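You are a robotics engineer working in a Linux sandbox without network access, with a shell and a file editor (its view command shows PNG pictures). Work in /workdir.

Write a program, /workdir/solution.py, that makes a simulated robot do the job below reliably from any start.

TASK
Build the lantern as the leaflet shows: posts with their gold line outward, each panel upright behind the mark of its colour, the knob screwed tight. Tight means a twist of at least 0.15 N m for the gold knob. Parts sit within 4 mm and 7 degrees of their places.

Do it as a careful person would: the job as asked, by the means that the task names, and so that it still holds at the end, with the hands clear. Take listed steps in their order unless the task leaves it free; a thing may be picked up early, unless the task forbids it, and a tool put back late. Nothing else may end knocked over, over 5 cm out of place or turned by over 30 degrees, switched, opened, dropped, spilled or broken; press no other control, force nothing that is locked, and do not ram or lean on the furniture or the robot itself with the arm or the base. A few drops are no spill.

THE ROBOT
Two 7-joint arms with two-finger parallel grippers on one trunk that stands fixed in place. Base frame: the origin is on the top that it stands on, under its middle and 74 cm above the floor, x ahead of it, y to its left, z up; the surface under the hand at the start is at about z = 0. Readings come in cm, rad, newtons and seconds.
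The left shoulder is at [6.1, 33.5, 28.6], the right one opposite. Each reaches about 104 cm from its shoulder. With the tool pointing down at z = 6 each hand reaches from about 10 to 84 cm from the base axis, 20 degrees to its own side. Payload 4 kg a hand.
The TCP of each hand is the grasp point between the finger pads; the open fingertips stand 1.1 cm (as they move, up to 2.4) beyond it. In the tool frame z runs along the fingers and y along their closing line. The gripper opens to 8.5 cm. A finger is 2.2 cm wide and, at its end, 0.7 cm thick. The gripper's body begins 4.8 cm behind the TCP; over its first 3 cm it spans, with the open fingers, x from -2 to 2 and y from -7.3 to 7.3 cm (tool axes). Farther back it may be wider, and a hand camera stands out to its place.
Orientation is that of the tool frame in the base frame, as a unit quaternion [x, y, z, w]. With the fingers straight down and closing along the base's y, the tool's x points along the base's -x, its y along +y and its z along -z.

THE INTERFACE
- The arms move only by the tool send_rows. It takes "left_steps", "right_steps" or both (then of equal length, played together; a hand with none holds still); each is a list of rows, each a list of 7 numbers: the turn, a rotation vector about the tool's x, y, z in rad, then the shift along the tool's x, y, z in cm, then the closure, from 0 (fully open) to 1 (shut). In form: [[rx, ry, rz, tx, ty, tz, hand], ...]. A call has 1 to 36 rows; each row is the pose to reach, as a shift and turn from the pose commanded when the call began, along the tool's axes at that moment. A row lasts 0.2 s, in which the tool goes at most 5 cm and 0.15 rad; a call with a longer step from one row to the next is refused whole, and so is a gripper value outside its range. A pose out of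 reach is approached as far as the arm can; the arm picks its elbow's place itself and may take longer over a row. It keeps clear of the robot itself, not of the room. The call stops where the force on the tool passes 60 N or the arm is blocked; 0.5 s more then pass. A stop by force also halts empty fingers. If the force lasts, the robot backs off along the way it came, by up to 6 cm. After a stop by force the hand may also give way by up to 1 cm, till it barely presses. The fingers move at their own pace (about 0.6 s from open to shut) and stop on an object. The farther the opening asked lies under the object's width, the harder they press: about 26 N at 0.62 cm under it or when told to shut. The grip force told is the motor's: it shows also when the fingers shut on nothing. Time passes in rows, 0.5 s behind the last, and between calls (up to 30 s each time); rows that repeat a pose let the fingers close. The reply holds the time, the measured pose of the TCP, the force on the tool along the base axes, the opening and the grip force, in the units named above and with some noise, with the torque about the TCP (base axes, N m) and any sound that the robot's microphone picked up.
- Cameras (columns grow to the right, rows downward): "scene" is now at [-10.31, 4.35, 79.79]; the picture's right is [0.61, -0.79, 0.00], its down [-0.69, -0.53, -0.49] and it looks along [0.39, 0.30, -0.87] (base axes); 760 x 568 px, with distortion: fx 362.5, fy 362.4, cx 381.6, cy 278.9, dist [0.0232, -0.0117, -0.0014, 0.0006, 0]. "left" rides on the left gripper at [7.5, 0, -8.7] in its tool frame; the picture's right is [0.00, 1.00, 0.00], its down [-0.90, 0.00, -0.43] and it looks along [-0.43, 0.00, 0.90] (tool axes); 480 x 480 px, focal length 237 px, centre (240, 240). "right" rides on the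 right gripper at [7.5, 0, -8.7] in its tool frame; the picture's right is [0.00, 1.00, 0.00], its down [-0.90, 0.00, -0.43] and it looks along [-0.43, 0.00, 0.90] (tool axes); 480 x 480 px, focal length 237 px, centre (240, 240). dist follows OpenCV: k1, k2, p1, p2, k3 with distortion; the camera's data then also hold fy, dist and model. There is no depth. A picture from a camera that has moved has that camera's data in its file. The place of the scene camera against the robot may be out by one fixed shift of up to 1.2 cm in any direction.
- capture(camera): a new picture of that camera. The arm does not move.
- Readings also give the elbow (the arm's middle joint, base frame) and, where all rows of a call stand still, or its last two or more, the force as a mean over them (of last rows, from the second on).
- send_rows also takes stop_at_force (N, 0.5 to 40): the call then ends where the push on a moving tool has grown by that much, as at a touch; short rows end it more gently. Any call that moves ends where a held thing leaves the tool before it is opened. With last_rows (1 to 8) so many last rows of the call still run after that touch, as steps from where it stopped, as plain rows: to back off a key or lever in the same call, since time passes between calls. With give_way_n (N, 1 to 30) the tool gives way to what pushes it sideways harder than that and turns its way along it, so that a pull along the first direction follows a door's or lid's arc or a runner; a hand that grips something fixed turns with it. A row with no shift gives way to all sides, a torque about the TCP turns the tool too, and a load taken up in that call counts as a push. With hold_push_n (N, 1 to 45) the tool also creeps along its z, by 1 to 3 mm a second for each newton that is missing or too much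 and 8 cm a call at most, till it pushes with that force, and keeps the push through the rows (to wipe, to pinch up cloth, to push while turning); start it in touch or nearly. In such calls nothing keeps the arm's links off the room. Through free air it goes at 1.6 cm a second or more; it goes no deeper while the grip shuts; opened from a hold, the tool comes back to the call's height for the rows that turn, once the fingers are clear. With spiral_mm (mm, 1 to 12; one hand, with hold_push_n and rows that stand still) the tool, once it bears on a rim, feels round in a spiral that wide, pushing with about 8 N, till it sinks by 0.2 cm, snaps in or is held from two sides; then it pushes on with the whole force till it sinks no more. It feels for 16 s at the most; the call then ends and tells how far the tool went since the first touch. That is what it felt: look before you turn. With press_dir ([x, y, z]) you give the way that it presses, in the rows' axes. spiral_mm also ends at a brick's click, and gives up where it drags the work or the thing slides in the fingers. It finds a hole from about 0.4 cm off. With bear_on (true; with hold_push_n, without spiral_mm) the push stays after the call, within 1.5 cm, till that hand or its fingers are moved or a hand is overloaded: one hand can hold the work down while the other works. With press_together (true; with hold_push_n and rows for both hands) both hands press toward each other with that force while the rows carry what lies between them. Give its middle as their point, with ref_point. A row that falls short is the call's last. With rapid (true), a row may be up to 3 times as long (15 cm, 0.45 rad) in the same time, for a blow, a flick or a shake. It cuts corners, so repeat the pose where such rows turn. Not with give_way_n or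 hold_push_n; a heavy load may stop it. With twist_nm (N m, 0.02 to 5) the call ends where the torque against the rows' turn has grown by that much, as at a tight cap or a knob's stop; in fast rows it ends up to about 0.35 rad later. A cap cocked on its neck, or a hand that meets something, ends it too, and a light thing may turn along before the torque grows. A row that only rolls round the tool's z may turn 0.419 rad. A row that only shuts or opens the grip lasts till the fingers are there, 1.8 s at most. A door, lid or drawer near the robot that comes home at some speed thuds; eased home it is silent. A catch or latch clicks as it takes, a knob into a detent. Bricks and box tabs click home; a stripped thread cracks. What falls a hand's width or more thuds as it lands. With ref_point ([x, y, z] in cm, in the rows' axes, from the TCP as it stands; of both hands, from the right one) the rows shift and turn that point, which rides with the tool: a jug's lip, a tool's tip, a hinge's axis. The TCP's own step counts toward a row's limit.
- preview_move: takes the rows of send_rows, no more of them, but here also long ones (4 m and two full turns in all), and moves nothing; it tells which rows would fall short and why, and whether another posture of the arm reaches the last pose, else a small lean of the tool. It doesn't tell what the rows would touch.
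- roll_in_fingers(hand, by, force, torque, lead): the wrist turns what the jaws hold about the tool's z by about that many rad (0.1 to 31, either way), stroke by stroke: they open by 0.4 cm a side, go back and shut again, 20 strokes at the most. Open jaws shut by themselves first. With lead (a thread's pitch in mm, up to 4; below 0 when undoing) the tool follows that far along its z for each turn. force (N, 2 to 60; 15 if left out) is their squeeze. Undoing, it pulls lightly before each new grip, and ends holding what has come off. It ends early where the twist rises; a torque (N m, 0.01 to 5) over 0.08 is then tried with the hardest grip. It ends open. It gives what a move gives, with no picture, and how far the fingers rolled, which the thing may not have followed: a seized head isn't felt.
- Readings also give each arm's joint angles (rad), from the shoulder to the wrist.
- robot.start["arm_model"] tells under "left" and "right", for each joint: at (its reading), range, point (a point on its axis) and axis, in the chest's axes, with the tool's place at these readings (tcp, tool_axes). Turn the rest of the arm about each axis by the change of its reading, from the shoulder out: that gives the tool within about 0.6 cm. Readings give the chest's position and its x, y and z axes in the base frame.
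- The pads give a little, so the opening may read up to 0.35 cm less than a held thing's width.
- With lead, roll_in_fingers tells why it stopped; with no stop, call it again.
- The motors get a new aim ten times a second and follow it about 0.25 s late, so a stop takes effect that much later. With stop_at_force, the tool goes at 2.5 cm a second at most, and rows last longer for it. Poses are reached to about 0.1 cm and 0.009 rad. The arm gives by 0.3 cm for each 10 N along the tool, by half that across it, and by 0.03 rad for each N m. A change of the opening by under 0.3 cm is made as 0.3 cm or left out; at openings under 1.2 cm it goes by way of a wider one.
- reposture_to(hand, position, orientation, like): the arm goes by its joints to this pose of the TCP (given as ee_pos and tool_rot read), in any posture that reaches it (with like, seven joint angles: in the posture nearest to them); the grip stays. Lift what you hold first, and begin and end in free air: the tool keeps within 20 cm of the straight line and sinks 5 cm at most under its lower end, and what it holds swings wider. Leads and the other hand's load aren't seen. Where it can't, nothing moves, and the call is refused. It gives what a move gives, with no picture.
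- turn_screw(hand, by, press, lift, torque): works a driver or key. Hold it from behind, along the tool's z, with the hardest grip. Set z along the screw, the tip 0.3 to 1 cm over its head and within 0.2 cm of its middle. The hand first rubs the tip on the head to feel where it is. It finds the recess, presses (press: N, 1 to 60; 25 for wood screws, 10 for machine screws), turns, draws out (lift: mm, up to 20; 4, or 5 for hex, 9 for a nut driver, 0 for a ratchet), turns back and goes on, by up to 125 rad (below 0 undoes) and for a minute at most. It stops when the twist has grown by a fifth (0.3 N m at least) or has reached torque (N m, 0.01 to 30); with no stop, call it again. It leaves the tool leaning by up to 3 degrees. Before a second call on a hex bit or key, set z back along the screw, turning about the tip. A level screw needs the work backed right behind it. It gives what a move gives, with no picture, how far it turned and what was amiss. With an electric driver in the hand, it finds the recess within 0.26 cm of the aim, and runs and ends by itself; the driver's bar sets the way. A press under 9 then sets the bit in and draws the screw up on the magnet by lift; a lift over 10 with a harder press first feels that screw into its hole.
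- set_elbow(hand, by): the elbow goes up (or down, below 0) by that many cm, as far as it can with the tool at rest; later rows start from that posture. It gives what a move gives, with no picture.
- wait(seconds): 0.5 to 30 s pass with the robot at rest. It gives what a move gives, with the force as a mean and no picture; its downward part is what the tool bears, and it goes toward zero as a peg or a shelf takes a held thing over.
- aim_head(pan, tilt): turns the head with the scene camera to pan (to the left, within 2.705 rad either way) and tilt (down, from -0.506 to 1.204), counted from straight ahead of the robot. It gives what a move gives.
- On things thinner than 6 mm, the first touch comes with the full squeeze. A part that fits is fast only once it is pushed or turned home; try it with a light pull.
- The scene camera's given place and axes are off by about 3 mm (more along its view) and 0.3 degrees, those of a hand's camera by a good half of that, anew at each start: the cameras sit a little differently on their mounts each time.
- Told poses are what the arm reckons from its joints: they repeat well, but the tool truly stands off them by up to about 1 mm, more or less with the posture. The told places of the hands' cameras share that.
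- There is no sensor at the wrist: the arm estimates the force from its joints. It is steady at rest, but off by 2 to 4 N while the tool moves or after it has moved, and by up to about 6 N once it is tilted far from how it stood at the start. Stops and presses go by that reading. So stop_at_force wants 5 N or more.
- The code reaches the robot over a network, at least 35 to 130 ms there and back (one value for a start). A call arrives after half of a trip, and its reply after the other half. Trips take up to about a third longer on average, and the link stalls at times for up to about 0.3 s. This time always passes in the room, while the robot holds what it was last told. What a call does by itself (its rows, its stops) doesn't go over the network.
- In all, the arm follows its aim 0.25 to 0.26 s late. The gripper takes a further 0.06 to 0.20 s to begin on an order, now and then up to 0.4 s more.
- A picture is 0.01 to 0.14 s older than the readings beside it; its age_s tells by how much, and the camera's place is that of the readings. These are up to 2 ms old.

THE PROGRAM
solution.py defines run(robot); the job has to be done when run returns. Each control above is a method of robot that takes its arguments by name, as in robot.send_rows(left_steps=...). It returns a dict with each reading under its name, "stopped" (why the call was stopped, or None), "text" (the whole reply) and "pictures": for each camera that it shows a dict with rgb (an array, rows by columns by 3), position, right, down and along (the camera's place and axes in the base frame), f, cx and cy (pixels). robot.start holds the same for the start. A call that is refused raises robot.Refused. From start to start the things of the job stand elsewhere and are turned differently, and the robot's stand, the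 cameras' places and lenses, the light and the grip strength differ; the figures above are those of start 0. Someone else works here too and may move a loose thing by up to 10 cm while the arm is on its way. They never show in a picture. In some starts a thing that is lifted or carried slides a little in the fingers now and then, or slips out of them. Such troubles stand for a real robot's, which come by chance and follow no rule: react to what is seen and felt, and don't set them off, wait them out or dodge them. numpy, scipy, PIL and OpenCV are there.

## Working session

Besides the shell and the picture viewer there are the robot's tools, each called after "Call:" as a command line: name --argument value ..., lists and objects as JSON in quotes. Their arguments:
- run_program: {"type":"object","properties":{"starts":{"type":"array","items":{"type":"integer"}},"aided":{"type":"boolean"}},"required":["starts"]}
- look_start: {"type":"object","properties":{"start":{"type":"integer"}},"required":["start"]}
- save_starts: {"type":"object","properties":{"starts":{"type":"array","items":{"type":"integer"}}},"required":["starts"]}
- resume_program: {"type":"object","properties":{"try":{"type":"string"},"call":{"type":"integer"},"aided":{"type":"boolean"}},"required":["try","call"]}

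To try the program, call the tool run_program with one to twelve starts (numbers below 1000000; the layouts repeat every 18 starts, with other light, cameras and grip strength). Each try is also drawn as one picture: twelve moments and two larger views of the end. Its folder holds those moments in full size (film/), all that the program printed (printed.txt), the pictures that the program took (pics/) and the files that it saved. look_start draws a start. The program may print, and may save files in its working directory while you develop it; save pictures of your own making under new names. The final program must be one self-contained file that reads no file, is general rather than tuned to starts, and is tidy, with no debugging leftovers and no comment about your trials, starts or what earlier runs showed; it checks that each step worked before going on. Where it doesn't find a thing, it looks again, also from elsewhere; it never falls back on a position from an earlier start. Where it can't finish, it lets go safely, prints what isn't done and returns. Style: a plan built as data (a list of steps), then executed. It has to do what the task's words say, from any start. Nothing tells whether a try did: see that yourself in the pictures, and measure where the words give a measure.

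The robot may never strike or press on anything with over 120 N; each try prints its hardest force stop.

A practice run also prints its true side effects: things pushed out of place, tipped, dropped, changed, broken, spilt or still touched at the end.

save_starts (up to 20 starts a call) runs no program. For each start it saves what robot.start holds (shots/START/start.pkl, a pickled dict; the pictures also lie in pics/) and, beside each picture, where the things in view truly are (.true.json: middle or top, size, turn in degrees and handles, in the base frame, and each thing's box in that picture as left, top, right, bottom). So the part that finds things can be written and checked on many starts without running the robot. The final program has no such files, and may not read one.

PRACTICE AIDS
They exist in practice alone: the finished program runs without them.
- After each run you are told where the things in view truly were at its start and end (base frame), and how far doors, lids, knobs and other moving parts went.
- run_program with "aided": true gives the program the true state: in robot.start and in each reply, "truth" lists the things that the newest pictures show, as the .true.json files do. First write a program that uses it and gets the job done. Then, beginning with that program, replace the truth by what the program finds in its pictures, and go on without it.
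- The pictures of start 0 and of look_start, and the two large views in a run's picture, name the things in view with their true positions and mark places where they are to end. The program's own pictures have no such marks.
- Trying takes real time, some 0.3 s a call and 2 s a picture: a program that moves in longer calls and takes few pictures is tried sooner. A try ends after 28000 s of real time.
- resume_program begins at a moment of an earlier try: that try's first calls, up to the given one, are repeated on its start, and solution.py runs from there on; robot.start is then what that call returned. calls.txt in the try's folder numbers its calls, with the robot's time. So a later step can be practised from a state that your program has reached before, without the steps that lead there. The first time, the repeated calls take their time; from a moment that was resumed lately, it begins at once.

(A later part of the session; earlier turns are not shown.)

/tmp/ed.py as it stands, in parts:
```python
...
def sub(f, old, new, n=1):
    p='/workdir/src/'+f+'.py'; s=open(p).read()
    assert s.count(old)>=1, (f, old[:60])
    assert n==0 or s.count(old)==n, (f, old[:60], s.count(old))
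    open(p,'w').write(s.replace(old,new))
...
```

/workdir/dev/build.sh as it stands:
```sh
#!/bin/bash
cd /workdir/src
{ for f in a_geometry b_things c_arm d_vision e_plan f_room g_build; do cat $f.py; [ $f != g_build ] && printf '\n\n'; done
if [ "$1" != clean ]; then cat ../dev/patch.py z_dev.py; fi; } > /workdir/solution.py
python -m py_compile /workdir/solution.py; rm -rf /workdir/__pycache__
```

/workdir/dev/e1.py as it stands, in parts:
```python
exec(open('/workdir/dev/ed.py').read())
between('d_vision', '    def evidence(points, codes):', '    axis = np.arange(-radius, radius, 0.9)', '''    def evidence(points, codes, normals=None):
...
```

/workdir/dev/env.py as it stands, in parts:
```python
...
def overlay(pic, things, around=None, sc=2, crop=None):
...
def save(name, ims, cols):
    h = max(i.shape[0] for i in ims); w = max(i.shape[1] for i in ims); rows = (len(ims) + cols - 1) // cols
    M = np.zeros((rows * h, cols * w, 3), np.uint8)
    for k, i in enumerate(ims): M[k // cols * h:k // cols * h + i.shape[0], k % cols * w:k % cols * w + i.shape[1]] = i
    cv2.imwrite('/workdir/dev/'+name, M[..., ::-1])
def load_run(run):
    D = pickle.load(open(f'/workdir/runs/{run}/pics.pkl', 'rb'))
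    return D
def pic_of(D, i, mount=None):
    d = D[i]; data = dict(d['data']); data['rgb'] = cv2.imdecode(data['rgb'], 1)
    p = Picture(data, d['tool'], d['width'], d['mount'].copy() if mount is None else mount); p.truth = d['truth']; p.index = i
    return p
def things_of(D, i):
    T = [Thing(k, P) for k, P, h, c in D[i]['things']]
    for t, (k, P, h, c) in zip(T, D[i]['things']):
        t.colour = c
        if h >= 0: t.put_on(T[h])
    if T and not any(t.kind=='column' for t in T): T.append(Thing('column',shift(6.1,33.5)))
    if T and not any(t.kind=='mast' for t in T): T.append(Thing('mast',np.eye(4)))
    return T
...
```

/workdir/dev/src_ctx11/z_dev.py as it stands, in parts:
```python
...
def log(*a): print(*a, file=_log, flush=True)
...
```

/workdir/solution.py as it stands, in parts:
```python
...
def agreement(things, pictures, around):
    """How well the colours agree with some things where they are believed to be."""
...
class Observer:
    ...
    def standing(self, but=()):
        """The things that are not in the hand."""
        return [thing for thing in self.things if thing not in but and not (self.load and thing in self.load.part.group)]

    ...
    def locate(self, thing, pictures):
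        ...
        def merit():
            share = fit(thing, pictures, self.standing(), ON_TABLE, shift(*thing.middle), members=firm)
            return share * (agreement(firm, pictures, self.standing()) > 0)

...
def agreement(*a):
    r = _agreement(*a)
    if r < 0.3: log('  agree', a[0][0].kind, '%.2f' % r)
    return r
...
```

```bash
cd /workdir; cat dev/patch_resume.py; echo ------; cat dev/patch_drop3.py; echo ------; cat src/z_dev.py; echo -----; cat dev/lg.sh dev/sum.sh dev/drops.py; ls runs | tail -20; df -h /workdir | tail -1
```

```text
DEV_WRAP = ['set_aside', 'push_out', 'assemble', 'lower', 'check_seated', 'screw_knob', 'recover', 'find_lost', 'examine', 'put_back', 'set_down']
import pickle, re
def restore(robot):
    t = robot.start['time_s']
    for name in open('/workdir/dev/resume.txt').read().split():
        run, call = name.split(':'); call = int(call)
        L = open(f'/workdir/runs/{run}/log.txt').read()
        head = L[:L.index(f'RECOVER #{call}\n')]
        at = np.array(re.findall(r'INJECT.*\[(.*)\]', head)[-1].split(), float)
        if norm(at - robot.start['left_ee_pos']) < 4: break
    else: raise SystemExit('no such case')
    D = pickle.load(open(f'/workdir/runs/{run}/pics.pkl', 'rb'))
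    start = {**pickle.load(open(f'/workdir/shots/{int(run.split("start")[1]) % 18}/start.pkl', 'rb')), **robot.start}
    class R:
        Refused = robot.Refused
        def __getattr__(s, k): return start if k == 'start' else getattr(robot, k)
    job = Builder(R())
    def things(i):
        T = [Thing(k, P) for k, P, h, c in D[i]['things']]
        for t, (k, P, h, c) in zip(T, D[i]['things']):
            t.colour = c
            if h >= 0: t.put_on(T[h])
        return T
    def pic(i):
        data = dict(D[i]['data']); data['rgb'] = cv2.imdecode(data['rgb'], 1); p = Picture(data, D[i]['tool'], D[i]['width'], job.mount); p.index = -i; p.truth = []
        return p
    i = next(i for i, d in enumerate(D) if d['call'] > call)
    job.mount[:] = D[i]['mount']; job.things = things(14)
    job.marks = job.red_or_cream([moved(job.the('foot').pose @ side, np.array([(7.24, y, FOOT_TOP) for y in (-1, 0, 1)])) for side in SIDES], [pic(k) for k in range(7, 13)])
    job.things = things(i); job.foot_pose = job.the('foot').pose
    now = [(t.kind, t.colour) for t in job.things]
    part = next(t for t in things(i - 1) if now.count((t.kind, t.colour)) < [(k, c) for k, P, h, c in D[i - 1]['things']].count((t.kind, t.colour)))
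    part = Thing(part.kind, shift(*at[:2], at[2] - 10)) if not (c := part.colour) or 1 else None; part.colour = c
    job.lost = [part]
    return job, part
def run(robot):
    global TRIES
    job, part = restore(robot); TRIES = 5
    fitting = next(f for f in FITTINGS if f.kind == part.kind)._replace(colour=part.colour)
    n = sum(p.kind == part.kind and p.colour == part.colour for p in job.the('foot').load) + 1
    def first(self):
        if not _began: _began.append(1); raise Trouble('resumed')
        self.assemble(fitting, n)
    log('RESULT', 'OK' if carry_out(job, Step('case', first)) else 'FAILED'); job.withdraw()
_began = []
------

DEV_WRAP = ['survey', 'read_foot', 'read_posts', 'read_panels', 'set_aside', 'push_out', 'assemble', 'lower', 'check_seated', 'screw_knob', 'recover', 'find_lost', 'examine', 'put_back', 'set_down']
_F = dict(left=None, rng=None, armed=False)
_take, _rows, _swing = Builder.take, Arm.rows, Arm.swing
def take(self, move, drop):
    if _F['rng'] is None: _F['rng'] = np.random.default_rng(int(abs(self.mount).sum() * 1e6))
    _F['left'] = None
    if _F['armed'] and move.part.kind == _F['armed']: _F['left'] = _F['rng'].uniform(0, 19); _F['t0'] = self.arm.reply['time_s']
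    _take(self, move, drop)
Builder.take = take
def _drop(arm, way):
    log('  INJECT', '%.0fs' % (arm.reply['time_s'] - _F['t0']), _f(arm.pose[:3, 3])); _F['left'] = None; _F['armed'] = False
    arm.closure = 1 - (arm.width + 0.8) / OPEN; arm.held = 0
    _rows(arm, [shift(*way * k) @ arm.aim for k in range(1, 5)])
    raise Slipped('injected')
def _due(arm):
    return arm.held and _F['left'] is not None and arm.reply['time_s'] - _F['t0'] > _F['left']
def swing(self, angles, pose=None, halvings=2):
    if _due(self):
        at = self.angles; mid = at + (angles - at) * _F['rng'].uniform(0.1, 0.85)
        _swing(self, mid); way = (self.chain.forward(mid + 0.05 * (angles - at))[0] - self.chain.forward(mid)[0])[:3, 3]
        _drop(self, way / norm(way) * 0.7)
    _swing(self, angles, pose, halvings)
def rows(self, poses, **o):
    if _due(self) and len(poses) > 2 and not o:
        k = _F['rng'].integers(1, len(poses) - 1); _rows(self, poses[:k]); way = (poses[k] - poses[k - 1])[:3, 3]
        _drop(self, way * min(0.5, norm((poses[-1] - poses[k - 1])[:3, 3]) / 4) / max(norm(way), 1e-3))
    return _rows(self, poses, **o)
Arm.swing, Arm.rows = swing, rows
def carry_out(builder, step, _c=carry_out):
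    global TRIES
    fitting = step.arguments[0] if step.arguments else None
    if not fitting or fitting.kind not in DROPPED: return _c(builder, step)
    foot = builder.the('foot'); same = lambda p: p.kind == fitting.kind and p.colour == fitting.colour
    _F['armed'], TRIES = fitting.kind, 4
    ok = _c(builder, step._replace(arguments=[fitting, sum(map(same, foot.load)) + 1]))
    log('RESULT', step.name, 'OK' if ok else 'FAILED', '#%d' % _n[0]); _F['armed'] = False
    if not ok:
        builder.free_hand()
        for p in builder.lost + builder.things:
            if same(p) and not p.holder: p.colour = 'any'
        builder.lost.clear()
    return True
DROPPED = ['panel']
PLAN = PLAN[:19] + PLAN[-1:]
------

# ======== dev logging
import pickle, traceback, time
np.set_printoptions(precision=3, suppress=True, linewidth=200)
_log = open('log.txt', 'w'); _pics = []; _truth = {}; _J = []
def log(*a): print(*a, file=_log, flush=True)
def _f(v, n=2): return '[' + ' '.join(('%.' + str(n) + 'f') % x for x in v) + ']'
_call = Arm.call; _n = [0]; _verbose = [False]
def call(self, control, aim, **kw):
    t0 = time.time()
    try:
        return _call(self, control, aim, **kw)
    finally:
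        r = self.reply; _n[0] += 1
        extra = [l for l in r['text'].split('\n') if not l.startswith(('left', 'right', 'chest', 'head', 'time'))]
        extra = ['TOUCH' if 'changed by as much' in e else e for e in extra]
        if _verbose[0] or extra:
            log('   #%d' % _n[0], control[:4], 't%.0f' % r['time_s'], _f(self.pose[:3, 3]), 'e', _f((self.pose - aim)[:3, 3]) if aim is not None else '', 'F', _f(self.reading('wrist_force'), 0), 'w', self.width, *extra)
Arm.call = call
Job = Builder
_picture = Job.picture
def picture(self, *a, **k):
    cap = self.robot.capture; got = {}
    class R:
        def capture(s, **kw):
            got.update(cap(**kw)); return got
    real, self.robot = self.robot, R()
    try: p = _picture(self, *a, **k)
    finally: self.robot = real
    _n[0] += 1
    d = dict(got['pictures']['left']); d['rgb'] = cv2.imencode('.png', d['rgb'])[1]
    p.index = len(_pics); p.truth = got.get('truth') or []
    _pics.append(dict(data=d, tool=self.arm.pose, width=self.arm.opening, truth=p.truth, mount=self.mount.copy(), call=_n[0],
        things=[(t.kind, t.pose, self.things.index(t.holder) if t.holder else -1, t.colour) for t in self.things], load=self.load and self.things.index(self.load.part)))
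    return p
Job.picture = picture
def _err(thing, pictures):
    c = [t for p in pictures[-1:] for t in p.truth if t['name'].endswith(thing.kind)]
    if not c: return ''
    mid = moved(thing.pose, thing.shape.solid.middle)
    t = min(c, key=lambda t: norm(mid - t['centre']))
    rep = np.degrees(thing.shape.repeat) or 1e-9
    return 'T %s yaw %.1f tilt %s/%.0f' % (_f(t['centre'] - mid), (t['yaw'] - np.degrees(heading(thing.pose)) + rep / 2) % rep - rep / 2, t['tilt'], np.degrees(tilt(thing.pose)))
_fit = fit; _quiet = [False]
def fit(thing, pictures, *a, **kw):
    before = thing.pose
    share = _fit(thing, pictures, *a, **kw); _last[:] = [pictures]
    d = unscrew(inv(before) @ thing.pose)
    if not _quiet[0]: log('  fit', thing.kind, [p.index for p in pictures][-2:], 's%.2f' % share, 'd', _f(d[:3]), _f(d[3:] * 1000, 0), 'z %.2f' % thing.place[2], _err(thing, pictures))
    return share
_best = best_fit; _last = []
def best_fit(thing, starts, merit, **kw):
    before = thing.pose; M = []; _quiet[0] = True
    try: r = _best(thing, starts, lambda: M.append(merit()) or M[-1], **kw)
    finally: _quiet[0] = False
    d = unscrew(inv(before) @ thing.pose)
    log('  best', thing.kind, [p.index for p in _last[0]][-2:], _f(sorted(M)[::-1][:3]), 'd', _f(d[:3]), _f(d[3:] * 1000, 0), 'z %.2f' % thing.place[2], _err(thing, _last[0]))
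    return r
_fallen = search_fallen
def search_fallen(*a):
    r = _fallen(*a); log('  fallen', a[0].kind, *['%.2f %s %.0f' % (x[0], _f(x[1][:3, 3], 1), np.degrees(tilt(x[1]))) for x in r[:1]]); return r
_agreement = agreement
def agreement(*a):
    r = _agreement(*a)
    if r < 0.3: log('  agree', a[0][0].kind, '%.2f' % r)
    return r
_search = search
def search(*a):
    r = _search(*a); log('  search', a[0].kind, *['%.2f %s' % (x[0], _f(x[1][:3, 3], 1)) for x in r[:1]]); return r
_choose = choose_moves
def choose_moves(*a, **kw):
    t0 = time.process_time(); r = _choose(*a, **kw)
    if r: log(' moves', a[0][0].kind, ['%.1f@%d' % (m.cost, round(np.degrees(np.arcsin(-m.grasp[2, 0])))) for m in r], 'q', *[_f(q) for m in r[:1] for q in (m.pick_angles, m.place_angles)], '%.1fs' % (time.process_time() - t0))
    return r
_pinch = Job.pinch
def pinch(self, move):
    W = []; g = self.arm.grip; self.arm.grip = lambda w: (g(w), W.append(self.arm.width))
    try: _pinch(self, move)
    finally: del self.arm.grip; log('  pinch', move.part.kind, 't%.0f' % self.arm.reply['time_s'], 'w', *W[:1], 'lean %.0f' % np.degrees(np.arcsin(-move.grasp[2, 0])), 'roll %.0f' % np.degrees(np.arcsin(move.grasp[2, 1])))
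Job.pinch = pinch
def _wrap(name, verbose=False):
    f = getattr(Job, name)
    def g(self, *a, **kw):
        log(name.upper(), '#%d' % _n[0], *[x if isinstance(x, str) else x.kind for x in a if isinstance(x, (str, Thing, Fitting))]); _J[:] = [self]
        old, _verbose[0] = _verbose[0], verbose
        try: return f(self, *a, **kw)
        except Trouble as e:
            log('  TROUBLE', name, e); raise
        finally: _verbose[0] = old
    setattr(Job, name, g)
for _name in DEV_WRAP: _wrap(_name.rstrip('!'), _name.endswith('!'))
PLAN = [s._replace(action=getattr(Job, s.action.__name__)) for s in PLAN]
_run = run
def run(robot):
    t0 = time.time()
    try: _run(robot)
    except Exception:
        log(traceback.format_exc()); print(traceback.format_exc()[-400:])
    log('END mount', _J and _J[0].mount, 'cpu %.0f wall %.0f rss %.0f' % (time.process_time(), time.time() - t0, __import__('resource').getrusage(0).ru_maxrss / 1e3))
    pickle.dump(_pics, open('pics.pkl', 'wb'))
-----
#!/bin/bash
# compact log: lg.sh run
grep -vE "agree|search|best foot|(fit|best) (roof|crown|knob|panel rack|post rack|foot|lamp)|^ moves" runs/$1/log.txt | cut -c1-${2:-150}
#!/bin/bash
for r in /workdir/runs/$1*; do echo "== $(basename $r) touches $(grep -cE TOUCH $r/log.txt)" $(grep -E "TROUBLE|RECOVER|EXAMINE|FIND_LOST|INJECT|RESULT|SET_ASIDE|PUSH_OUT|SET_DOWN|Traceback" $r/log.txt | sed 's/SET_ASIDE/aside/; s/  TROUBLE/!/' | cut -c1-90 | uniq | head -${2:-24}); done; date
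import sys,glob,re,pickle
for r in sorted(glob.glob('/workdir/runs/'+sys.argv[1]+'*')):
    print('==',r.split('/')[-1]); cur=[]; on=False
    for l in open(r+'/log.txt'):
        if 'INJECT' in l: cur.append('DROP '+l.split('INJECT')[1].strip())
        elif l.startswith('RESULT'): print('  ',l.split('RESULT')[1].strip().replace('slide in ',''),':',' '.join(cur)[:420]); cur=[]
        elif l.startswith(('FIND_LOST','SET_ASIDE','PUSH_OUT','EXAMINE','PUT_BACK','SET_DOWN')): cur.append({'FIND_LOST':'find','SET_ASIDE':'aside','PUSH_OUT':'push','EXAMINE':'ex'}.get(l.split()[0],l.split()[0])+(l.split()[1] if l[0]=='F' else ''))
        elif l.startswith('  pinch') and cur: cur.append('p%s/%s'%(l.split()[4],l.split()[6]))
        elif 'TROUBLE' in l and ' assemble ' in l and 'injected' not in l or 'TROUBLE recover' in l: cur.append('!'+' '.join(l.split()[2:])[4:22]+'!')
035_start151
035_start97
036_start10
036_start12
036_start17
036_start2
037_start103
037_start104
037_start105
037_start106
037_start107
037_start133
038_start0
038_start1
038_start3
038_start4
039_start2
039_start5
039_start6
039_start8
/dev/vda        252G   13G   69G  16% /
```

```bash
cd /workdir; echo "039_start2:448 039_start2:552 039_start2:885 039_start5:470 039_start5:1385 039_start6:311 039_start6:844 039_start8:881 038_start1:544 038_start3:312 038_start3:452" > dev/resume.txt; cp dev/patch_resume.py dev/patch.py; dev/build.sh; grep -n "RECOVER\|INJECT" runs/039_start6/log.txt | head -20
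```

```text
266:  INJECT 17s [46.84 52.33 26.68]
270:RECOVER #311
344:RECOVER #378
409:RECOVER #444
538:  INJECT 20s [47.65 53.28 26.67]
542:RECOVER #535
688:RECOVER #630
733:RECOVER #656
796:RECOVER #684
864:  INJECT 25s [70.21 56.72 30.50]
868:RECOVER #732
1064:  INJECT 6s [21.89 38.38 23.37]
1068:RECOVER #844
1142:RECOVER #888
1207:RECOVER #925
```

Call:
resume_program --try "039_start6" --call 311 --aided true

```text
start 6: the program ran to its end; ended at 1131 s after 180 calls; force stops 0; side effects: none; picture: runs/040_start6/film.png
truly, at the start (base frame, cm): lantern foot middle [53.4, 48.0, 9.9], turned 1.0 degrees; lantern lamp middle [37.7, 60.4, 2.4], turned -148.0 degrees; lantern post middle [58.9, 84.7, 7.6], turned 122.0 degrees; red lantern panel middle [24.7, 48.7, 6.0], turned -142.0 degrees; lantern post middle [54.2, 81.8, 7.6], turned 122.0 degrees; cream lantern panel middle [18.0, 43.5, 6.0], turned -142.0 degrees; lantern post middle [49.6, 78.8, 7.6], turned 122.0 degrees; red lantern panel middle [27.1, 45.5, 6.0], turned -142.0 degrees; lantern post middle [61.6, 80.5, 7.6], turned 122.0 degrees; cream lantern panel middle [20.5, 40.4, 6.0], turned -142.0 degrees; lantern post middle [56.9, 77.5, 7.6], turned 122.0 degrees; red lantern panel middle [29.6, 42.3, 6.0], turned -142.0 degrees; lantern post middle [52.2, 74.6, 7.6], turned 122.0 degrees; cream lantern panel middle [22.9, 37.2, 6.0], turned -142.0 degrees; lantern crown middle [76.4, 64.5, 1.4], turned -131.0 degrees; lantern roof middle [37.7, 22.1, 2.3], turned 43.0 degrees
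truly, at the end (base frame, cm): lantern foot middle [53.4, 48.0, 9.9], turned 1.0 degrees; lantern lamp middle [53.5, 48.0, 4.4], turned 172.0 degrees; lantern post middle [56.8, 54.2, 7.4], turned 62.0 degrees; red lantern panel middle [24.7, 48.6, 6.0], turned -142.0 degrees; lantern post middle [46.4, 47.9, 7.4], turned -178.0 degrees; cream lantern panel middle [18.0, 43.5, 6.0], turned -142.0 degrees; lantern post middle [57.1, 42.0, 7.4], turned -59.0 degrees; red lantern panel middle [45.9, 63.1, 3.1], turned 89.0 degrees; lantern post middle [60.5, 48.2, 7.4], turned 1.0 degrees; cream lantern panel middle [20.5, 40.3, 6.0], turned -142.0 degrees; lantern post middle [50.0, 41.8, 7.4], turned -119.0 degrees; red lantern panel middle [29.5, 42.3, 6.0], turned -142.0 degrees; lantern post middle [49.8, 54.1, 7.4], turned 122.0 degrees; cream lantern panel middle [22.9, 37.2, 6.0], turned -142.0 degrees; lantern crown middle [76.4, 64.5, 1.4], turned -131.0 degrees; lantern roof middle [37.7, 22.1, 2.3], turned 43.0 degrees
case: resumed
case: the panel is not where it was
case: the panel is not where it was
case: the panel is not where it was
case: the panel is not where it was
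```

```bash
cd /workdir; cut -c1-170 runs/040_start6/log.txt | head -120; cat dev/t72.py
```

```text
RECOVER #0
  fit roof [5, 6] s0.81 d [0.22 -0.20 0.00] [0 0 1] z 0.00 T [0.03 0.14 0.00] yaw 0.2 tilt 0/0
  fit foot [5, 6] s0.69 d [0.03 -0.06 0.00] [0 0 0] z 0.00 T [-0.09 0.12 0.05] yaw -0.1 tilt 0/0
  search foot 0.66 [53.7 48.0 0.0]
  fit foot [5, 6] s0.79 d [-0.03 -0.18 0.00] [0 0 -31] z 0.00 T [-0.10 0.10 0.05] yaw -0.2 tilt 0/0
  fit foot [5, 6] s0.80 d [-0.31 -0.49 0.00] [0 0 -31] z 0.00 T [-0.10 0.10 0.05] yaw -0.1 tilt 0/0
  best foot [5, 6] [0.69 0.69] d [0.01 -0.03 0.00] [0 0 1046] z 0.00 T [-0.09 0.12 0.05] yaw -0.1 tilt 0/0
  best foot [5, 6] [0.69 0.69 0.42] d [0.00 0.00 0.00] [0 0 -0] z 0.00 T [-0.09 0.12 0.05] yaw -0.1 tilt 0/0
  fit crown [5, 6] s0.79 d [0.67 0.42 0.00] [0 0 10] z 0.00 T [-0.01 0.23 0.00] yaw -0.4 tilt 0/0
  search crown 0.91 [76.6 63.7 0.0]
  fit crown [5, 6] s0.79 d [0.26 0.55 0.00] [0 0 62] z 0.00 T [-0.01 0.23 0.00] yaw -0.3 tilt 0/0
  fit crown [5, 6] s0.80 d [-0.19 -0.49 0.00] [0 0 16] z 0.00 T [-0.01 0.24 0.00] yaw -0.3 tilt 0/0
  fit crown [5, 6] s0.79 d [2.26 1.29 0.00] [0 0 266] z 0.00 T [0.03 0.26 0.00] yaw 0.5 tilt 0/0
  fit crown [5, 6] s0.80 d [1.39 1.85 0.00] [0 0 174] z 0.00 T [0.00 0.25 0.00] yaw 0.1 tilt 0/0
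  fit crown [5, 6] s0.44 d [0.85 1.41 0.00] [0 0 -140] z 0.00 T [1.50 0.03 0.00] yaw -0.6 tilt 0/0
  fit crown [5, 6] s0.67 d [2.00 1.89 0.00] [0 0 -92] z 0.00 T [0.10 0.25 0.00] yaw -1.8 tilt 0/0
  best crown [5, 6] [0.79 0.79] d [-0.00 0.01 0.00] [0 0 0] z 0.00 T [-0.01 0.22 0.00] yaw -0.3 tilt 0/0
  best crown [5, 6] [0.80 0.79 0.79] d [-0.00 -0.00 0.00] [0 0 0] z 0.00 T [-0.01 0.23 0.00] yaw -0.3 tilt 0/0
  fit post rack [5, 6] s0.92 d [0.03 0.11 0.00] [0 0 -5] z 0.00 
  fit panel rack [5, 6] s0.82 d [0.00 0.08 0.00] [0 0 -3] z 0.00 
  fit knob [5, 6] s0.87 d [0.00 -0.26 0.17] [27 0 -0] z 1.35 T [-0.03 0.13 -0.05] yaw -0.0 tilt 90/90
FIND_LOST #17
  best panel [5, 6] [] d [0.00 0.00 0.00] [0 0 0] z 16.68 T [5.06 9.07 -18.98] yaw -32.0 tilt 90/0
  search panel
  fallen panel 0.04 [48.9 55.1 3.7] 93
  fit panel [9, 10] s0.41 d [-1.76 0.21 0.38] [-71 165 -193] z 1.89 T [0.36 1.32 0.67] yaw -85.1 tilt 90/84
  fit panel [9, 10] s0.42 d [-1.44 0.44 0.22] [-37 79 -203] z 1.90 T [0.38 1.34 0.68] yaw -83.7 tilt 90/84
  fit panel [9, 10] s0.51 d [0.43 -0.54 0.83] [-84 -4 -174] z 3.23 T [-0.05 0.16 -0.09] yaw 33.0 tilt 90/90
EXAMINE #28 panel
  fit panel [13, 14] s0.71 d [0.07 -0.05 0.05] [-4 -7 5] z 3.17 T [-0.10 0.13 -0.06] yaw 8.7 tilt 90/90
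  best panel [13, 14] [1.40 1.40 1.40] d [0.00 -0.00 0.00] [-0 -0 -0] z 3.17 T [-0.11 0.13 -0.06] yaw 5.7 tilt 90/90
  fit panel [13, 14] s0.72 d [0.01 -0.00 0.00] [-0 -1 -0] z 3.16 T [-0.11 0.13 -0.06] yaw 2.1 tilt 90/90
ASSEMBLE #36 panel
SET_ASIDE #36 panel
 moves panel ['4.8@-25'] q [-0.05 0.38 0.00 2.31 0.52 0.78 -2.60] [-0.21 0.72 0.00 1.37 0.28 1.40 -2.53] 0.6s
 moves panel ['4.5@25'] q [-0.05 0.38 0.00 2.31 0.52 0.78 0.54] [-0.68 0.41 0.00 1.95 -0.64 0.71 -1.48] 0.6s
 moves panel ['6.2@32'] q [-0.25 1.47 0.00 0.55 0.94 1.57 -2.11] [-0.76 0.43 0.00 2.01 -0.87 0.72 -1.20] 0.1s
 moves panel ['6.2@32'] q [-0.25 1.47 0.00 0.55 0.94 1.57 -2.11] [-0.76 0.43 0.00 2.01 -0.87 0.72 -1.20] 0.1s
 moves panel ['7.8@32'] q [-0.98 1.02 0.00 2.24 0.40 -1.13 0.06] [-0.76 0.43 0.00 2.01 -0.87 0.72 -1.20] 0.1s
 moves panel ['7.8@32'] q [-0.98 1.02 0.00 2.24 0.40 -1.13 0.06] [-0.76 0.43 0.00 2.01 -0.87 0.72 -1.20] 0.1s
 moves panel ['5.8@35'] q [-0.26 1.43 0.00 0.60 0.90 1.53 -2.11] [0.07 0.50 0.00 2.24 0.57 0.92 0.38] 0.3s
 moves panel ['5.8@40'] q [-0.29 1.37 0.00 0.66 0.83 1.47 -2.09] [-1.27 0.52 0.00 2.33 -0.74 0.89 -0.30] 0.2s
 moves panel ['8.0@40'] q [-0.95 0.91 0.00 2.20 0.40 -0.84 -0.02] [-1.27 0.52 0.00 2.33 -0.74 0.89 -0.30] 0.3s
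 moves panel ['7.9@40'] q [-0.95 0.91 0.00 2.20 0.40 -0.84 -0.02] [-1.27 0.52 0.00 2.33 -0.74 0.89 -0.30] 0.3s
 moves panel ['8.0@62'] q [-0.49 1.06 0.00 1.01 0.22 1.51 -2.72] [-0.59 1.08 0.00 1.43 -0.05 1.71 -0.03] 0.1s
 moves panel ['9.0@-62'] q [-0.67 1.05 0.00 1.03 -0.05 1.55 -0.10] [-0.81 1.12 -0.40 1.43 0.15 1.72 2.84] 0.1s
 moves panel ['6.8@62'] q [-0.92 0.94 0.00 1.28 -0.30 1.33 2.62] [-0.59 1.08 0.00 1.43 -0.05 1.71 -0.03] 0.0s
 moves panel ['3.3@45'] q [-1.17 1.09 -0.40 1.22 -0.13 1.49 2.48] [-0.59 0.83 0.00 1.66 -0.05 1.43 -0.04] 0.0s
 moves panel ['3.1@25'] q [-1.25 1.19 0.00 1.28 -0.95 1.49 2.55] [-0.57 0.55 0.00 1.95 -0.04 1.08 -0.05] 0.0s
 moves panel ['3.7@25'] q [-1.06 1.24 0.00 1.13 -1.08 1.43 2.40] [-0.57 0.55 0.00 1.95 -0.04 1.08 -0.05] 0.0s
 moves panel ['5.0@25'] q [-1.17 1.02 0.00 2.23 1.13 -1.18 0.10] [-0.57 0.55 0.00 1.95 -0.04 1.08 -0.05] 0.0s
 moves panel ['5.1@25'] q [-1.35 1.03 0.00 2.28 1.28 -1.18 0.18] [-0.57 0.55 0.00 1.95 -0.04 1.08 -0.05] 0.0s
 moves panel ['11.1@62'] q [-1.13 0.69 -0.80 2.31 -1.20 -0.62 1.08] [-0.59 1.08 0.00 1.43 -0.05 1.71 -0.03] 0.1s
 moves panel ['9.6@62'] q [-1.04 0.82 -0.80 1.97 1.63 0.65 -1.68] [-0.59 1.08 0.00 1.43 -0.05 1.71 -0.03] 0.1s
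 moves panel ['7.7@62'] q [-0.38 0.66 0.00 1.98 1.01 0.54 -2.09] [-0.59 1.08 0.00 1.43 -0.05 1.71 -0.03] 0.0s
 moves panel ['7.5@62'] q [-0.26 0.59 0.00 2.17 1.13 0.53 -2.34] [-0.59 1.08 0.00 1.43 -0.05 1.71 -0.03] 0.1s
 moves panel ['8.6@62'] q [-0.27 1.17 0.00 0.75 0.42 1.49 -2.18] [-0.59 1.08 0.00 1.43 -0.05 1.71 -0.03] 0.0s
 moves panel ['8.4@62'] q [-0.49 1.06 0.00 1.01 0.22 1.51 -2.72] [-0.59 1.08 0.00 1.43 -0.05 1.71 -0.03] 0.1s
 moves panel ['8.6@-62'] q [-0.67 1.05 0.00 1.03 -0.05 1.55 -0.10] [-0.81 1.12 -0.40 1.43 0.15 1.72 2.84] 0.1s
 moves panel ['7.5@62'] q [-0.91 1.00 0.00 1.14 -0.30 1.40 2.59] [-0.59 1.08 0.00 1.43 -0.05 1.71 -0.03] 0.0s
 moves panel ['4.3@45'] q [-1.17 1.12 -0.40 1.14 -0.11 1.55 2.48] [-0.59 0.83 0.00 1.66 -0.05 1.43 -0.04] 0.0s
 moves panel ['3.6@25'] q [-1.22 1.20 0.00 1.25 -0.97 1.49 2.53] [-0.57 0.55 0.00 1.95 -0.04 1.08 -0.05] 0.0s
 moves panel ['3.7@25'] q [-1.06 1.24 0.00 1.13 -1.08 1.43 2.40] [-0.57 0.55 0.00 1.95 -0.04 1.08 -0.05] 0.0s
 moves panel ['5.4@25'] q [-1.17 1.02 0.00 2.23 1.13 -1.18 0.10] [-0.57 0.55 0.00 1.95 -0.04 1.08 -0.05] 0.0s
 moves panel ['5.5@25'] q [-1.35 1.03 0.00 2.28 1.28 -1.18 0.18] [-0.57 0.55 0.00 1.95 -0.04 1.08 -0.05] 0.0s
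 moves panel ['11.5@62'] q [-1.13 0.69 -0.80 2.31 -1.20 -0.62 1.08] [-0.59 1.08 0.00 1.43 -0.05 1.71 -0.03] 0.1s
 moves panel ['10.0@62'] q [-1.04 0.82 -0.80 1.97 1.63 0.65 -1.68] [-0.59 1.08 0.00 1.43 -0.05 1.71 -0.03] 0.1s
 moves panel ['9.7@45'] q [-0.11 0.75 0.00 2.15 -1.70 -0.79 0.34] [-0.59 0.83 0.00 1.66 -0.05 1.43 -0.04] 0.0s
 moves panel ['7.9@62'] q [-0.21 0.59 0.00 2.18 1.11 0.54 -2.38] [-0.59 1.08 0.00 1.43 -0.05 1.71 -0.03] 0.1s
 moves panel ['8.5@62'] q [-0.36 0.91 0.00 1.35 0.49 1.15 -2.26] [-0.59 1.08 0.00 1.43 -0.05 1.71 -0.03] 0.0s
 moves panel ['9.0@62'] q [-0.27 1.17 0.00 0.75 0.42 1.49 -2.18] [-0.59 1.08 0.00 1.43 -0.05 1.71 -0.03] 0.0s
 moves panel ['2.0@-90'] q [-0.55 0.80 0.00 1.48 -0.00 0.87 -0.47] [-0.64 0.73 0.00 1.64 0.00 0.78 -2.50] 0.0s
  fit panel [15, 16] s0.56 d [-0.00 0.01 0.00] [0 0 0] z 3.10 T [-0.10 0.12 0.00] yaw 2.1 tilt 90/90
  agree panel 0.18
  search panel
  agree panel 0.18
  best panel [15, 16] [0.55] d [0.00 -0.00 0.00] [-0 -0 -0] z 3.10 T [-0.10 0.12 0.00] yaw 2.1 tilt 90/90
  agree panel 0.18
  agree panel -0.55
  agree panel 0.17
  agree panel -0.72
  agree panel 0.19
  best panel [15, 16] [0.56 0.41 0.33] d [0.00 -0.00 -0.00] [-0 -0 -0] z 3.10 T [-0.10 0.12 0.00] yaw 2.1 tilt 90/90
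  pinch panel t765 w 0.4 lean -90 roll 0
LOWER #48
  best panel [17] [0.44 0.43 0.40] d [-3.02 1.45 6.55] [-2120 0 -1] z 6.12 T [-0.06 0.09 -0.02] yaw 14.9 tilt 90/90
   #51 send t780 [46.02 63.06 6.72] e [-0.01 0.05 0.77] F [-2 1 -0] w 0.4 TOUCH
EXAMINE #54 panel
  fit panel [20, 21] s0.72 d [-0.03 0.06 0.01] [10 6 -3] z 3.13 T [-0.08 0.10 0.00] yaw 63.4 tilt 90/90
  best panel [20, 21] [1.41 1.41 1.41] d [-0.00 0.00 -0.00] [1 1 -0] z 3.13 T [-0.08 0.10 0.01] yaw 62.9 tilt 90/90
  fit panel [20, 21] s0.71 d [-0.00 -0.00 -0.00] [-0 0 0] z 3.13 T [-0.08 0.10 0.01] yaw 63.6 tilt 90/90
SET_ASIDE #62 panel
 moves panel ['4.8@-25'] q [-0.05 0.38 0.00 2.31 0.52 0.78 -2.60] [-0.21 0.72 0.00 1.37 0.28 1.40 -2.53] 0.6s
 moves panel ['4.5@25'] q [-0.05 0.38 0.00 2.31 0.52 0.78 0.54] [-0.68 0.41 0.00 1.95 -0.64 0.71 -1.48] 0.6s
 moves panel ['4.9@25'] q [-1.36 1.02 0.00 2.27 1.30 -1.17 0.17] [-0.57 0.55 0.00 1.95 -0.04 1.08 -0.05] 0.0s
  fit panel [22, 23] s0.58 d [-0.00 -0.10 -0.01] [-8 0 0] z 3.10 T [-0.08 0.05 -0.00] yaw 63.1 tilt 90/90
  agree panel -0.06
  search panel
  agree panel -0.06
  best panel [22, 23] [0.00] d [0.00 -0.00 -0.00] [-0 0 0] z 3.10 T [-0.08 0.05 -0.00] yaw 63.1 tilt 90/90
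  agree panel -0.06
  agree panel -0.42
  agree panel -0.95
  agree panel -0.08
  agree panel -1.00
  best panel [22, 23] [0.00 0.00 0.00] d [-0.00 0.00 0.00] [0 -0 -0] z 3.10 T [-0.08 0.05 -0.00] yaw 63.1 tilt 90/90
  TROUBLE set_aside the panel is not where it was
  TROUBLE assemble the panel is not where it was
RECOVER #71
  fit roof [29, 30] s0.80 d [0.02 0.01 0.00] [0 0 0] z 0.00 T [0.02 0.12 0.00] yaw 0.1 tilt 0/0
  fit foot [29, 30] s0.69 d [0.01 -0.00 0.00] [0 0 -0] z 0.00 T [-0.10 0.12 0.05] yaw -0.1 tilt 0/0
  search foot 0.67 [53.7 48.0 0.0]
  fit foot [29, 30] s0.80 d [-0.02 -0.17 0.00] [0 0 -32] z 0.00 T [-0.12 0.10 0.05] yaw -0.1 tilt 0/0
  best foot [29, 30] [0.70 0.70] d [0.01 -0.03 0.00] [0 0 1047] z 0.00 T [-0.10 0.12 0.05] yaw -0.1 tilt 0/0
  best foot [29, 30] [0.69 0.69 0.41] d [-0.00 -0.00 0.00] [0 0 -0] z 0.00 T [-0.10 0.12 0.05] yaw -0.1 tilt 0/0
  fit crown [29, 30] s0.78 d [0.05 0.02 0.00] [0 0 1] z 0.00 T [-0.06 0.22 0.00] yaw -0.4 tilt 0/0
  search crown 0.91 [76.2 64.1 0.0]
  fit crown [29, 30] s0.78 d [0.28 -0.14 0.00] [0 0 -51] z 0.00 T [-0.07 0.22 0.00] yaw -0.4 tilt 0/0
  fit crown [29, 30] s0.79 d [-0.27 0.08 0.00] [0 0 110] z 0.00 T [-0.07 0.23 0.00] yaw -0.1 tilt 0/0
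  fit crown [29, 30] s0.76 d [0.23 -0.61 0.00] [0 0 -27] z 0.00 T [-0.07 0.21 0.00] yaw -0.5 tilt 0/0
exec(open('/workdir/dev/env.py').read())
ims=[]
for a in sys.argv[1:]:
    run,call=a.split(':'); D=load_run(run)
    idx=[i for i,d in enumerate(D) if d['call']>int(call)][:4]
    tr={(t['name'][:3],*t['centre'],t['yaw'],t['tilt']) for i in idx for t in D[i]['truth'] if 'lantern panel' in t['name'] and abs(t['centre'][2]-7.4)+t['tilt']>1 and abs(t['centre'][2]-6)+t['tilt']>5}
    print(a,idx[0],tr)
    for i in idx[::2]:
        p=pic_of(D,i); im=overlay(p,[]); ims.append(cv2.resize(im[60:760,130:830],(400,400))); cv2.putText(ims[-1],a[4:],(5,20),0,0.6,(255,255,0),2)
save('o.png',ims,4)
```

```bash
cd /workdir; cat dev/env.py; cat > dev/t74.py <<'E'
exec(open('/workdir/dev/env.py').read())
D=load_run(sys.argv[1]); ims=[]
for i in map(int,sys.argv[2:]):
    p=pic_of(D,i); T=things_of(D,i) if 'things_of' in globals() else []
    ims.append(cv2.resize(overlay(p,[]),(480,480)))
save('o.png',ims,3)
E
python dev/t74.py 040_start6 15 22 23
```

```text
import pickle, glob, json, time, sys
for f in ['a_geometry','b_things','c_arm','d_vision','e_plan','f_room','g_build']: exec(compile(open(f'/workdir/src/{f}.py').read(), f, 'exec'))
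np.set_printoptions(precision=3, suppress=True, linewidth=170)
def tool_of(r, side='left'):
    T = shift(*r[side+'_ee_pos']); T[:3,:3] = Rotation.from_quat(r[side+'_tool_rot']).as_matrix(); return T
def survey(run):
    V = pickle.load(open(glob.glob(f'/workdir/runs/{run}/views.pkl')[0],'rb')); mount = np.zeros(6)
    truth = {}
    for p, r, t in V:
        for x in t or []: truth[(x['name'], tuple(x['centre']))] = x
    return [Picture(p, tool_of(r), r['left_gripper_width'], mount) for p, r, t in V], list(truth.values())
def true_thing(t):
    kind = t['name'].split()[-1]
    P = shift(t['centre'][0], t['centre'][1], t['foot_top_z'][0]) @ spin(Z, t['yaw']*DEG)
    if kind == 'post': P = P @ shift(0.16)
    if kind == 'knob' and t['tilt'] > 45: P = P @ shift(0, 1.65, 1.33) @ spin(X, np.pi/2)
    th = Thing(kind, P); th.colour = t['name'].split()[0]; return th
def overlay(pic, things, around=None, sc=2, crop=None):
    im = cv2.resize(np.clip(pic.rgb,0,255).astype(np.uint8), None, fx=sc, fy=sc, interpolation=cv2.INTER_CUBIC)
    if things:
        pt, n, px, f = find_edges(pic, things, around or things, 1.5)
        for a, b, ok in zip(pic.pixels(pt), px, f):
            cv2.circle(im, tuple(((a+.5)*sc).astype(int)), 1, (0,255,0) if ok and norm(a-b)<.8 else (255,0,255), -1)
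    if crop is not None:
        c, h = ((pic.pixels(crop[0])+.5)*sc).astype(int), int(crop[1]*sc)
        im = np.pad(im, ((h,h),(h,h),(0,0))); c = np.clip(c, 0, 480*sc); im = im[c[1]:c[1]+2*h, c[0]:c[0]+2*h]
    return im
def save(name, ims, cols):
    h = max(i.shape[0] for i in ims); w = max(i.shape[1] for i in ims); rows = (len(ims) + cols - 1) // cols
    M = np.zeros((rows * h, cols * w, 3), np.uint8)
    for k, i in enumerate(ims): M[k // cols * h:k // cols * h + i.shape[0], k % cols * w:k % cols * w + i.shape[1]] = i
    cv2.imwrite('/workdir/dev/'+name, M[..., ::-1])
def load_run(run):
    D = pickle.load(open(f'/workdir/runs/{run}/pics.pkl', 'rb'))
    return D
def pic_of(D, i, mount=None):
    d = D[i]; data = dict(d['data']); data['rgb'] = cv2.imdecode(data['rgb'], 1)
    p = Picture(data, d['tool'], d['width'], d['mount'].copy() if mount is None else mount); p.truth = d['truth']; p.index = i
    return p
def things_of(D, i):
    T = [Thing(k, P) for k, P, h, c in D[i]['things']]
    for t, (k, P, h, c) in zip(T, D[i]['things']):
        t.colour = c
        if h >= 0: t.put_on(T[h])
    if T and not any(t.kind=='column' for t in T): T.append(Thing('column',shift(6.1,33.5)))
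    if T and not any(t.kind=='mast' for t in T): T.append(Thing('mast',np.eye(4)))
    return T
class Fake:
    def __init__(s, n): s.start = pickle.load(open(f'/workdir/shots/{n}/start.pkl', 'rb'))
def fake_job(n):
    job = Builder(Fake(n)); idle = job.idle
    pose = shift(z=36 - idle.aim[2, 3]) @ idle.aim; out = pose[:2, 3] - idle.chain.base
    pose = shift(*(out * (20 / norm(out) - 1))) @ pose
    q = idle.angles
    for t in np.linspace(0, 1, 10): q = idle.chain.exact(shift(*(pose[:3,3]-idle.aim[:3,3])*t) @ idle.aim, q)
    idle.reply = dict(idle.reply); idle.reply['right_joint angles'] = q; idle.reply['right_ee_pos'] = pose[:3, 3]
    return job
def topview(things, marks=(), sc=5):
    im = np.full((120*sc, 120*sc, 3), 255, np.uint8); px = lambda p: (np.c_[105 - p[:,1], 105 - p[:,0]] * sc).astype(np.int32)
    col = dict(any=(90,90,90), red=(220,30,30), brown=(100,60,40), tan=(220,180,120), white=(200,200,200), gold=(230,190,0))
    for r in (25, 62, 84): cv2.circle(im, tuple(px(np.array([[6,33]]))[0]), r*sc, (180,180,255))
    cv2.circle(im, tuple(px(np.array([[6,33]]))[0]), 5*sc, (0,0,255))
    for t in things:
        for pc in t.shape.solid.pieces: cv2.fillConvexPoly(im, cv2.convexHull(px(moved(t.pose, pc.corners))), col[pc.colour])
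    for k, m in enumerate(marks): cv2.putText(im, str(k), tuple(px(np.array([m]))[0]), 0, 0.5, (0,120,0), 2)
    return im
```

View /workdir/dev/o.png

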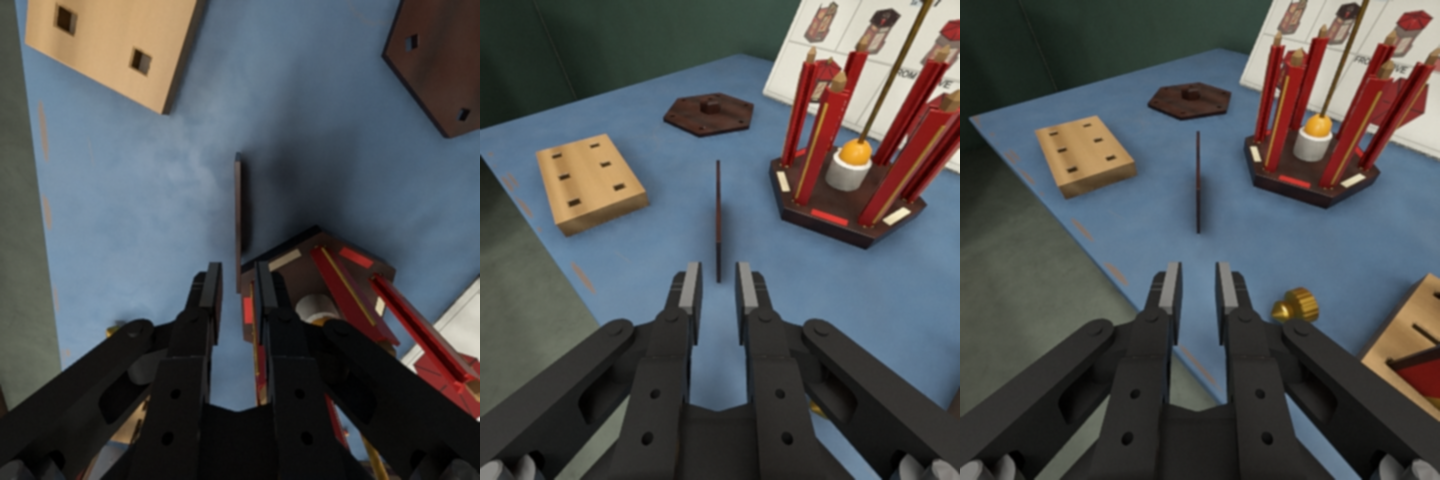

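```bash
cd /workdir; python - <<'E'
exec(open('/workdir/dev/ed.py').read())
sub('f_room','agreement(firm, pictures, self.standing()) > 0)','agreement(firm, pictures, self.standing()) > -0.25)')
E
cat dev/ed.py; dev/build.sh; grep -n "> -0.25" solution.py
```

```text
import re
def sub(f, old, new, n=1):
    p='/workdir/src/'+f+'.py'; s=open(p).read()
    assert s.count(old)>=1, (f, old[:60])
    assert n==0 or s.count(old)==n, (f, old[:60], s.count(old))
    open(p,'w').write(s.replace(old,new))
def between(f, a, b, new):
    p='/workdir/src/'+f+'.py'; s=open(p).read()
    i=s.index(a); j=len(s) if b is None else s.index(b,i)
    open(p,'w').write(s[:i]+new+s[j:])
1261:            return share * (agreement(firm, pictures, self.standing()) > -0.25)
```

Call:
resume_program --try "039_start6" --call 311 --aided true

```text
start 6: the program ran to its end; ended at 950 s after 128 calls; force stops 0; side effects: none; picture: runs/041_start6/film.png
truly, at the start (base frame, cm): lantern foot middle [53.4, 48.0, 9.9], turned 1.0 degrees; lantern lamp middle [37.7, 60.4, 2.4], turned -148.0 degrees; lantern post middle [58.9, 84.7, 7.6], turned 122.0 degrees; red lantern panel middle [24.7, 48.7, 6.0], turned -142.0 degrees; lantern post middle [54.2, 81.8, 7.6], turned 122.0 degrees; cream lantern panel middle [18.0, 43.5, 6.0], turned -142.0 degrees; lantern post middle [49.6, 78.8, 7.6], turned 122.0 degrees; red lantern panel middle [27.1, 45.5, 6.0], turned -142.0 degrees; lantern post middle [61.6, 80.5, 7.6], turned 122.0 degrees; cream lantern panel middle [20.5, 40.4, 6.0], turned -142.0 degrees; lantern post middle [56.9, 77.5, 7.6], turned 122.0 degrees; red lantern panel middle [29.6, 42.3, 6.0], turned -142.0 degrees; lantern post middle [52.2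, 74.6, 7.6], turned 122.0 degrees; cream lantern panel middle [22.9, 37.2, 6.0], turned -142.0 degrees; lantern crown middle [76.4, 64.5, 1.4], turned -131.0 degrees; lantern roof middle [37.7, 22.1, 2.3], turned 43.0 degrees
truly, at the end (base frame, cm): lantern foot middle [53.4, 48.0, 9.9], turned 1.0 degrees; lantern lamp middle [53.5, 48.0, 4.4], turned 172.0 degrees; lantern post middle [56.8, 54.2, 7.4], turned 62.0 degrees; red lantern panel middle [24.7, 48.7, 6.0], turned -142.0 degrees; lantern post middle [46.4, 47.9, 7.4], turned -178.0 degrees; cream lantern panel middle [18.0, 43.5, 6.0], turned -142.0 degrees; lantern post middle [57.1, 42.0, 7.4], turned -59.0 degrees; red lantern panel middle [53.6, 41.8, 7.4], turned 2.0 degrees; lantern post middle [60.5, 48.2, 7.4], turned 1.0 degrees; cream lantern panel middle [20.5, 40.4, 6.0], turned -142.0 degrees; lantern post middle [50.0, 41.8, 7.4], turned -119.0 degrees; red lantern panel middle [29.5, 42.3, 6.0], turned -142.0 degrees; lantern post middle [49.8, 54.1, 7.4], turned 122.0 degrees; cream lantern panel middle [22.9, 37.2, 6.0], turned -142.0 degrees; lantern crown middle [76.4, 64.5, 1.4], turned -131.0 degrees; lantern roof middle [37.7, 22.1, 2.3], turned 43.0 degrees
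case: resumed
```

```bash
cd /workdir; cat > dev/rl.sh <<'E'
#!/bin/bash
grep -vE "agree|^  search|(fit|best) (roof|crown|knob|panel rack|post rack|foot|lamp)|^ moves" /workdir/runs/$1*/log.txt | cut -c1-${2:-130}
E
chmod +x dev/rl.sh; dev/rl.sh 041 | tail -n +22 | head -70
```

```text
EXAMINE #54 panel
  fit panel [20, 21] s0.72 d [0.00 0.10 -0.01] [3 4 -3] z 3.10 T [-0.00 0.08 0.02] yaw 57.2 tilt 90/90
  best panel [20, 21] [1.42 1.42 1.42] d [-0.01 0.00 -0.00] [0 1 -0] z 3.10 T [-0.01 0.08 0.02] yaw 60.9 tilt 90/90
  fit panel [20, 21] s0.71 d [-0.00 -0.00 -0.00] [0 -0 -0] z 3.10 T [-0.01 0.08 0.02] yaw 59.7 tilt 90/90
SET_ASIDE #62 panel
  fit panel [22, 23] s0.58 d [-0.00 -0.06 -0.00] [-7 0 0] z 3.10 T [-0.01 0.05 -0.00] yaw 59.3 tilt 90/90
  best panel [22, 23] [0.58] d [-0.00 -0.00 0.00] [-0 0 0] z 3.10 T [-0.01 0.05 -0.00] yaw 59.3 tilt 90/90
  best panel [22, 23] [0.58 0.00 0.00] d [-0.00 0.00 0.00] [0 -0 -0] z 3.10 T [-0.01 0.05 -0.00] yaw 59.3 tilt 90/90
  pinch panel t840 w 0.4 lean 25 roll 0
LOWER #80
  best panel [25] [0.54 0.53 0.53] d [-9.99 17.76 24.32] [-512 -1513 511] z 13.09 T [6.12 -5.91 0.01] yaw 0.4 tilt 0/0
   #86 send t870 [29.88 47.22 11.31] e [-0.01 0.01 0.76] F [-2 1 -0] w 0.4 TOUCH
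  best panel [26, 27] [0.48 0.27 0.23] d [-0.02 -0.01 0.00] [-2 0 -2] z 0.60 T [-0.01 0.06 0.00] yaw 0.4 tilt 0/0
  best panel [29, 30] [0.71 0.36 0.31] d [-0.07 -0.03 -0.00] [-5 0 1] z 0.60 T [-0.03 0.07 0.00] yaw 0.6 tilt 0/0
  pinch panel t899 w 6.16 lean 25 roll 0
LOWER #112
  best panel [34] [0.89 0.83 0.27] d [-6.06 0.02 -0.10] [4 -1 -7] z 15.90 T [-6.05 6.08 5.10] yaw 0.3 tilt 0/0
CHECK_SEATED #123 panel
  fit panel [35, 36] s0.62 d [-0.14 0.01 0.07] [-5 0 10] z 2.07 T [-0.10 0.17 -0.07] yaw 0.3 tilt 0/0
RESULT OK
END mount [ 0.034 -0.079  0.047 -0.006  0.002  0.001] cpu 45 wall 178 rss 416
```

Call:
resume_program --try "039_start2" --call 448 --aided true

```text
start 2: the program ran to its end; ended at 1396 s after 113 calls; force stops 0; side effects: none; picture: runs/042_start2/film.png
truly, at the start (base frame, cm): lantern foot middle [54.1, 48.0, 9.9], turned 44.0 degrees; lantern lamp middle [40.2, 50.8, 2.4], turned -42.0 degrees; lantern post middle [53.3, 82.7, 7.6], turned 139.0 degrees; red lantern panel middle [23.9, 47.3, 6.0], turned -126.0 degrees; lantern post middle [49.7, 78.5, 7.6], turned 139.0 degrees; cream lantern panel middle [19.0, 40.5, 6.0], turned -126.0 degrees; lantern post middle [46.0, 74.4, 7.6], turned 139.0 degrees; red lantern panel middle [27.2, 44.9, 6.0], turned -126.0 degrees; lantern post middle [57.1, 79.4, 7.6], turned 139.0 degrees; cream lantern panel middle [22.2, 38.1, 6.0], turned -126.0 degrees; lantern post middle [53.4, 75.2, 7.6], turned 139.0 degrees; red lantern panel middle [30.4, 42.6, 6.0], turned -126.0 degrees; lantern post middle [49.8, 71.1, 7.6], turned 139.0 degrees; cream lantern panel middle [25.5, 35.8, 6.0], turned -126.0 degrees; lantern crown middle [65.2, 67.3, 1.4], turned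 -122.0 degrees; lantern roof middle [41.9, 30.8, 2.3], turned 134.0 degrees
truly, at the end (base frame, cm): lantern foot middle [54.1, 48.0, 9.9], turned 44.0 degrees; lantern lamp middle [54.1, 48.1, 4.4], turned -37.0 degrees; lantern post middle [59.2, 53.0, 7.4], turned 45.0 degrees; red lantern panel middle [42.8, 38.7, 1.2], turned -95.0 degrees; lantern post middle [49.1, 43.1, 7.4], turned -136.0 degrees; cream lantern panel middle [19.0, 40.5, 6.0], turned -126.0 degrees; lantern post middle [47.3, 49.9, 7.4], turned 165.0 degrees; red lantern panel middle [55.8, 54.0, 7.4], turned -15.0 degrees; lantern post middle [60.9, 46.1, 7.4], turned -15.0 degrees; cream lantern panel middle [22.3, 38.2, 6.0], turned -126.0 degrees; lantern post middle [55.9, 41.2, 7.4], turned -76.0 degrees; red lantern panel middle [48.1, 46.4, 7.4], turned -75.0 degrees; lantern post middle [52.4, 54.9, 7.4], turned 104.0 degrees; cream lantern panel middle [25.5, 35.8, 6.0], turned -126.0 degrees; lantern crown middle [65.2, 67.3, 1.4], turned -122.0 degrees; lantern roof middle [41.9, 30.8, 2.3], turned 134.0 degrees
case: resumed
case: no grip takes the panel off its place
case: no grip takes the panel off its place
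case: no grip takes the panel off its place
case: no grip takes the panel off its place
```

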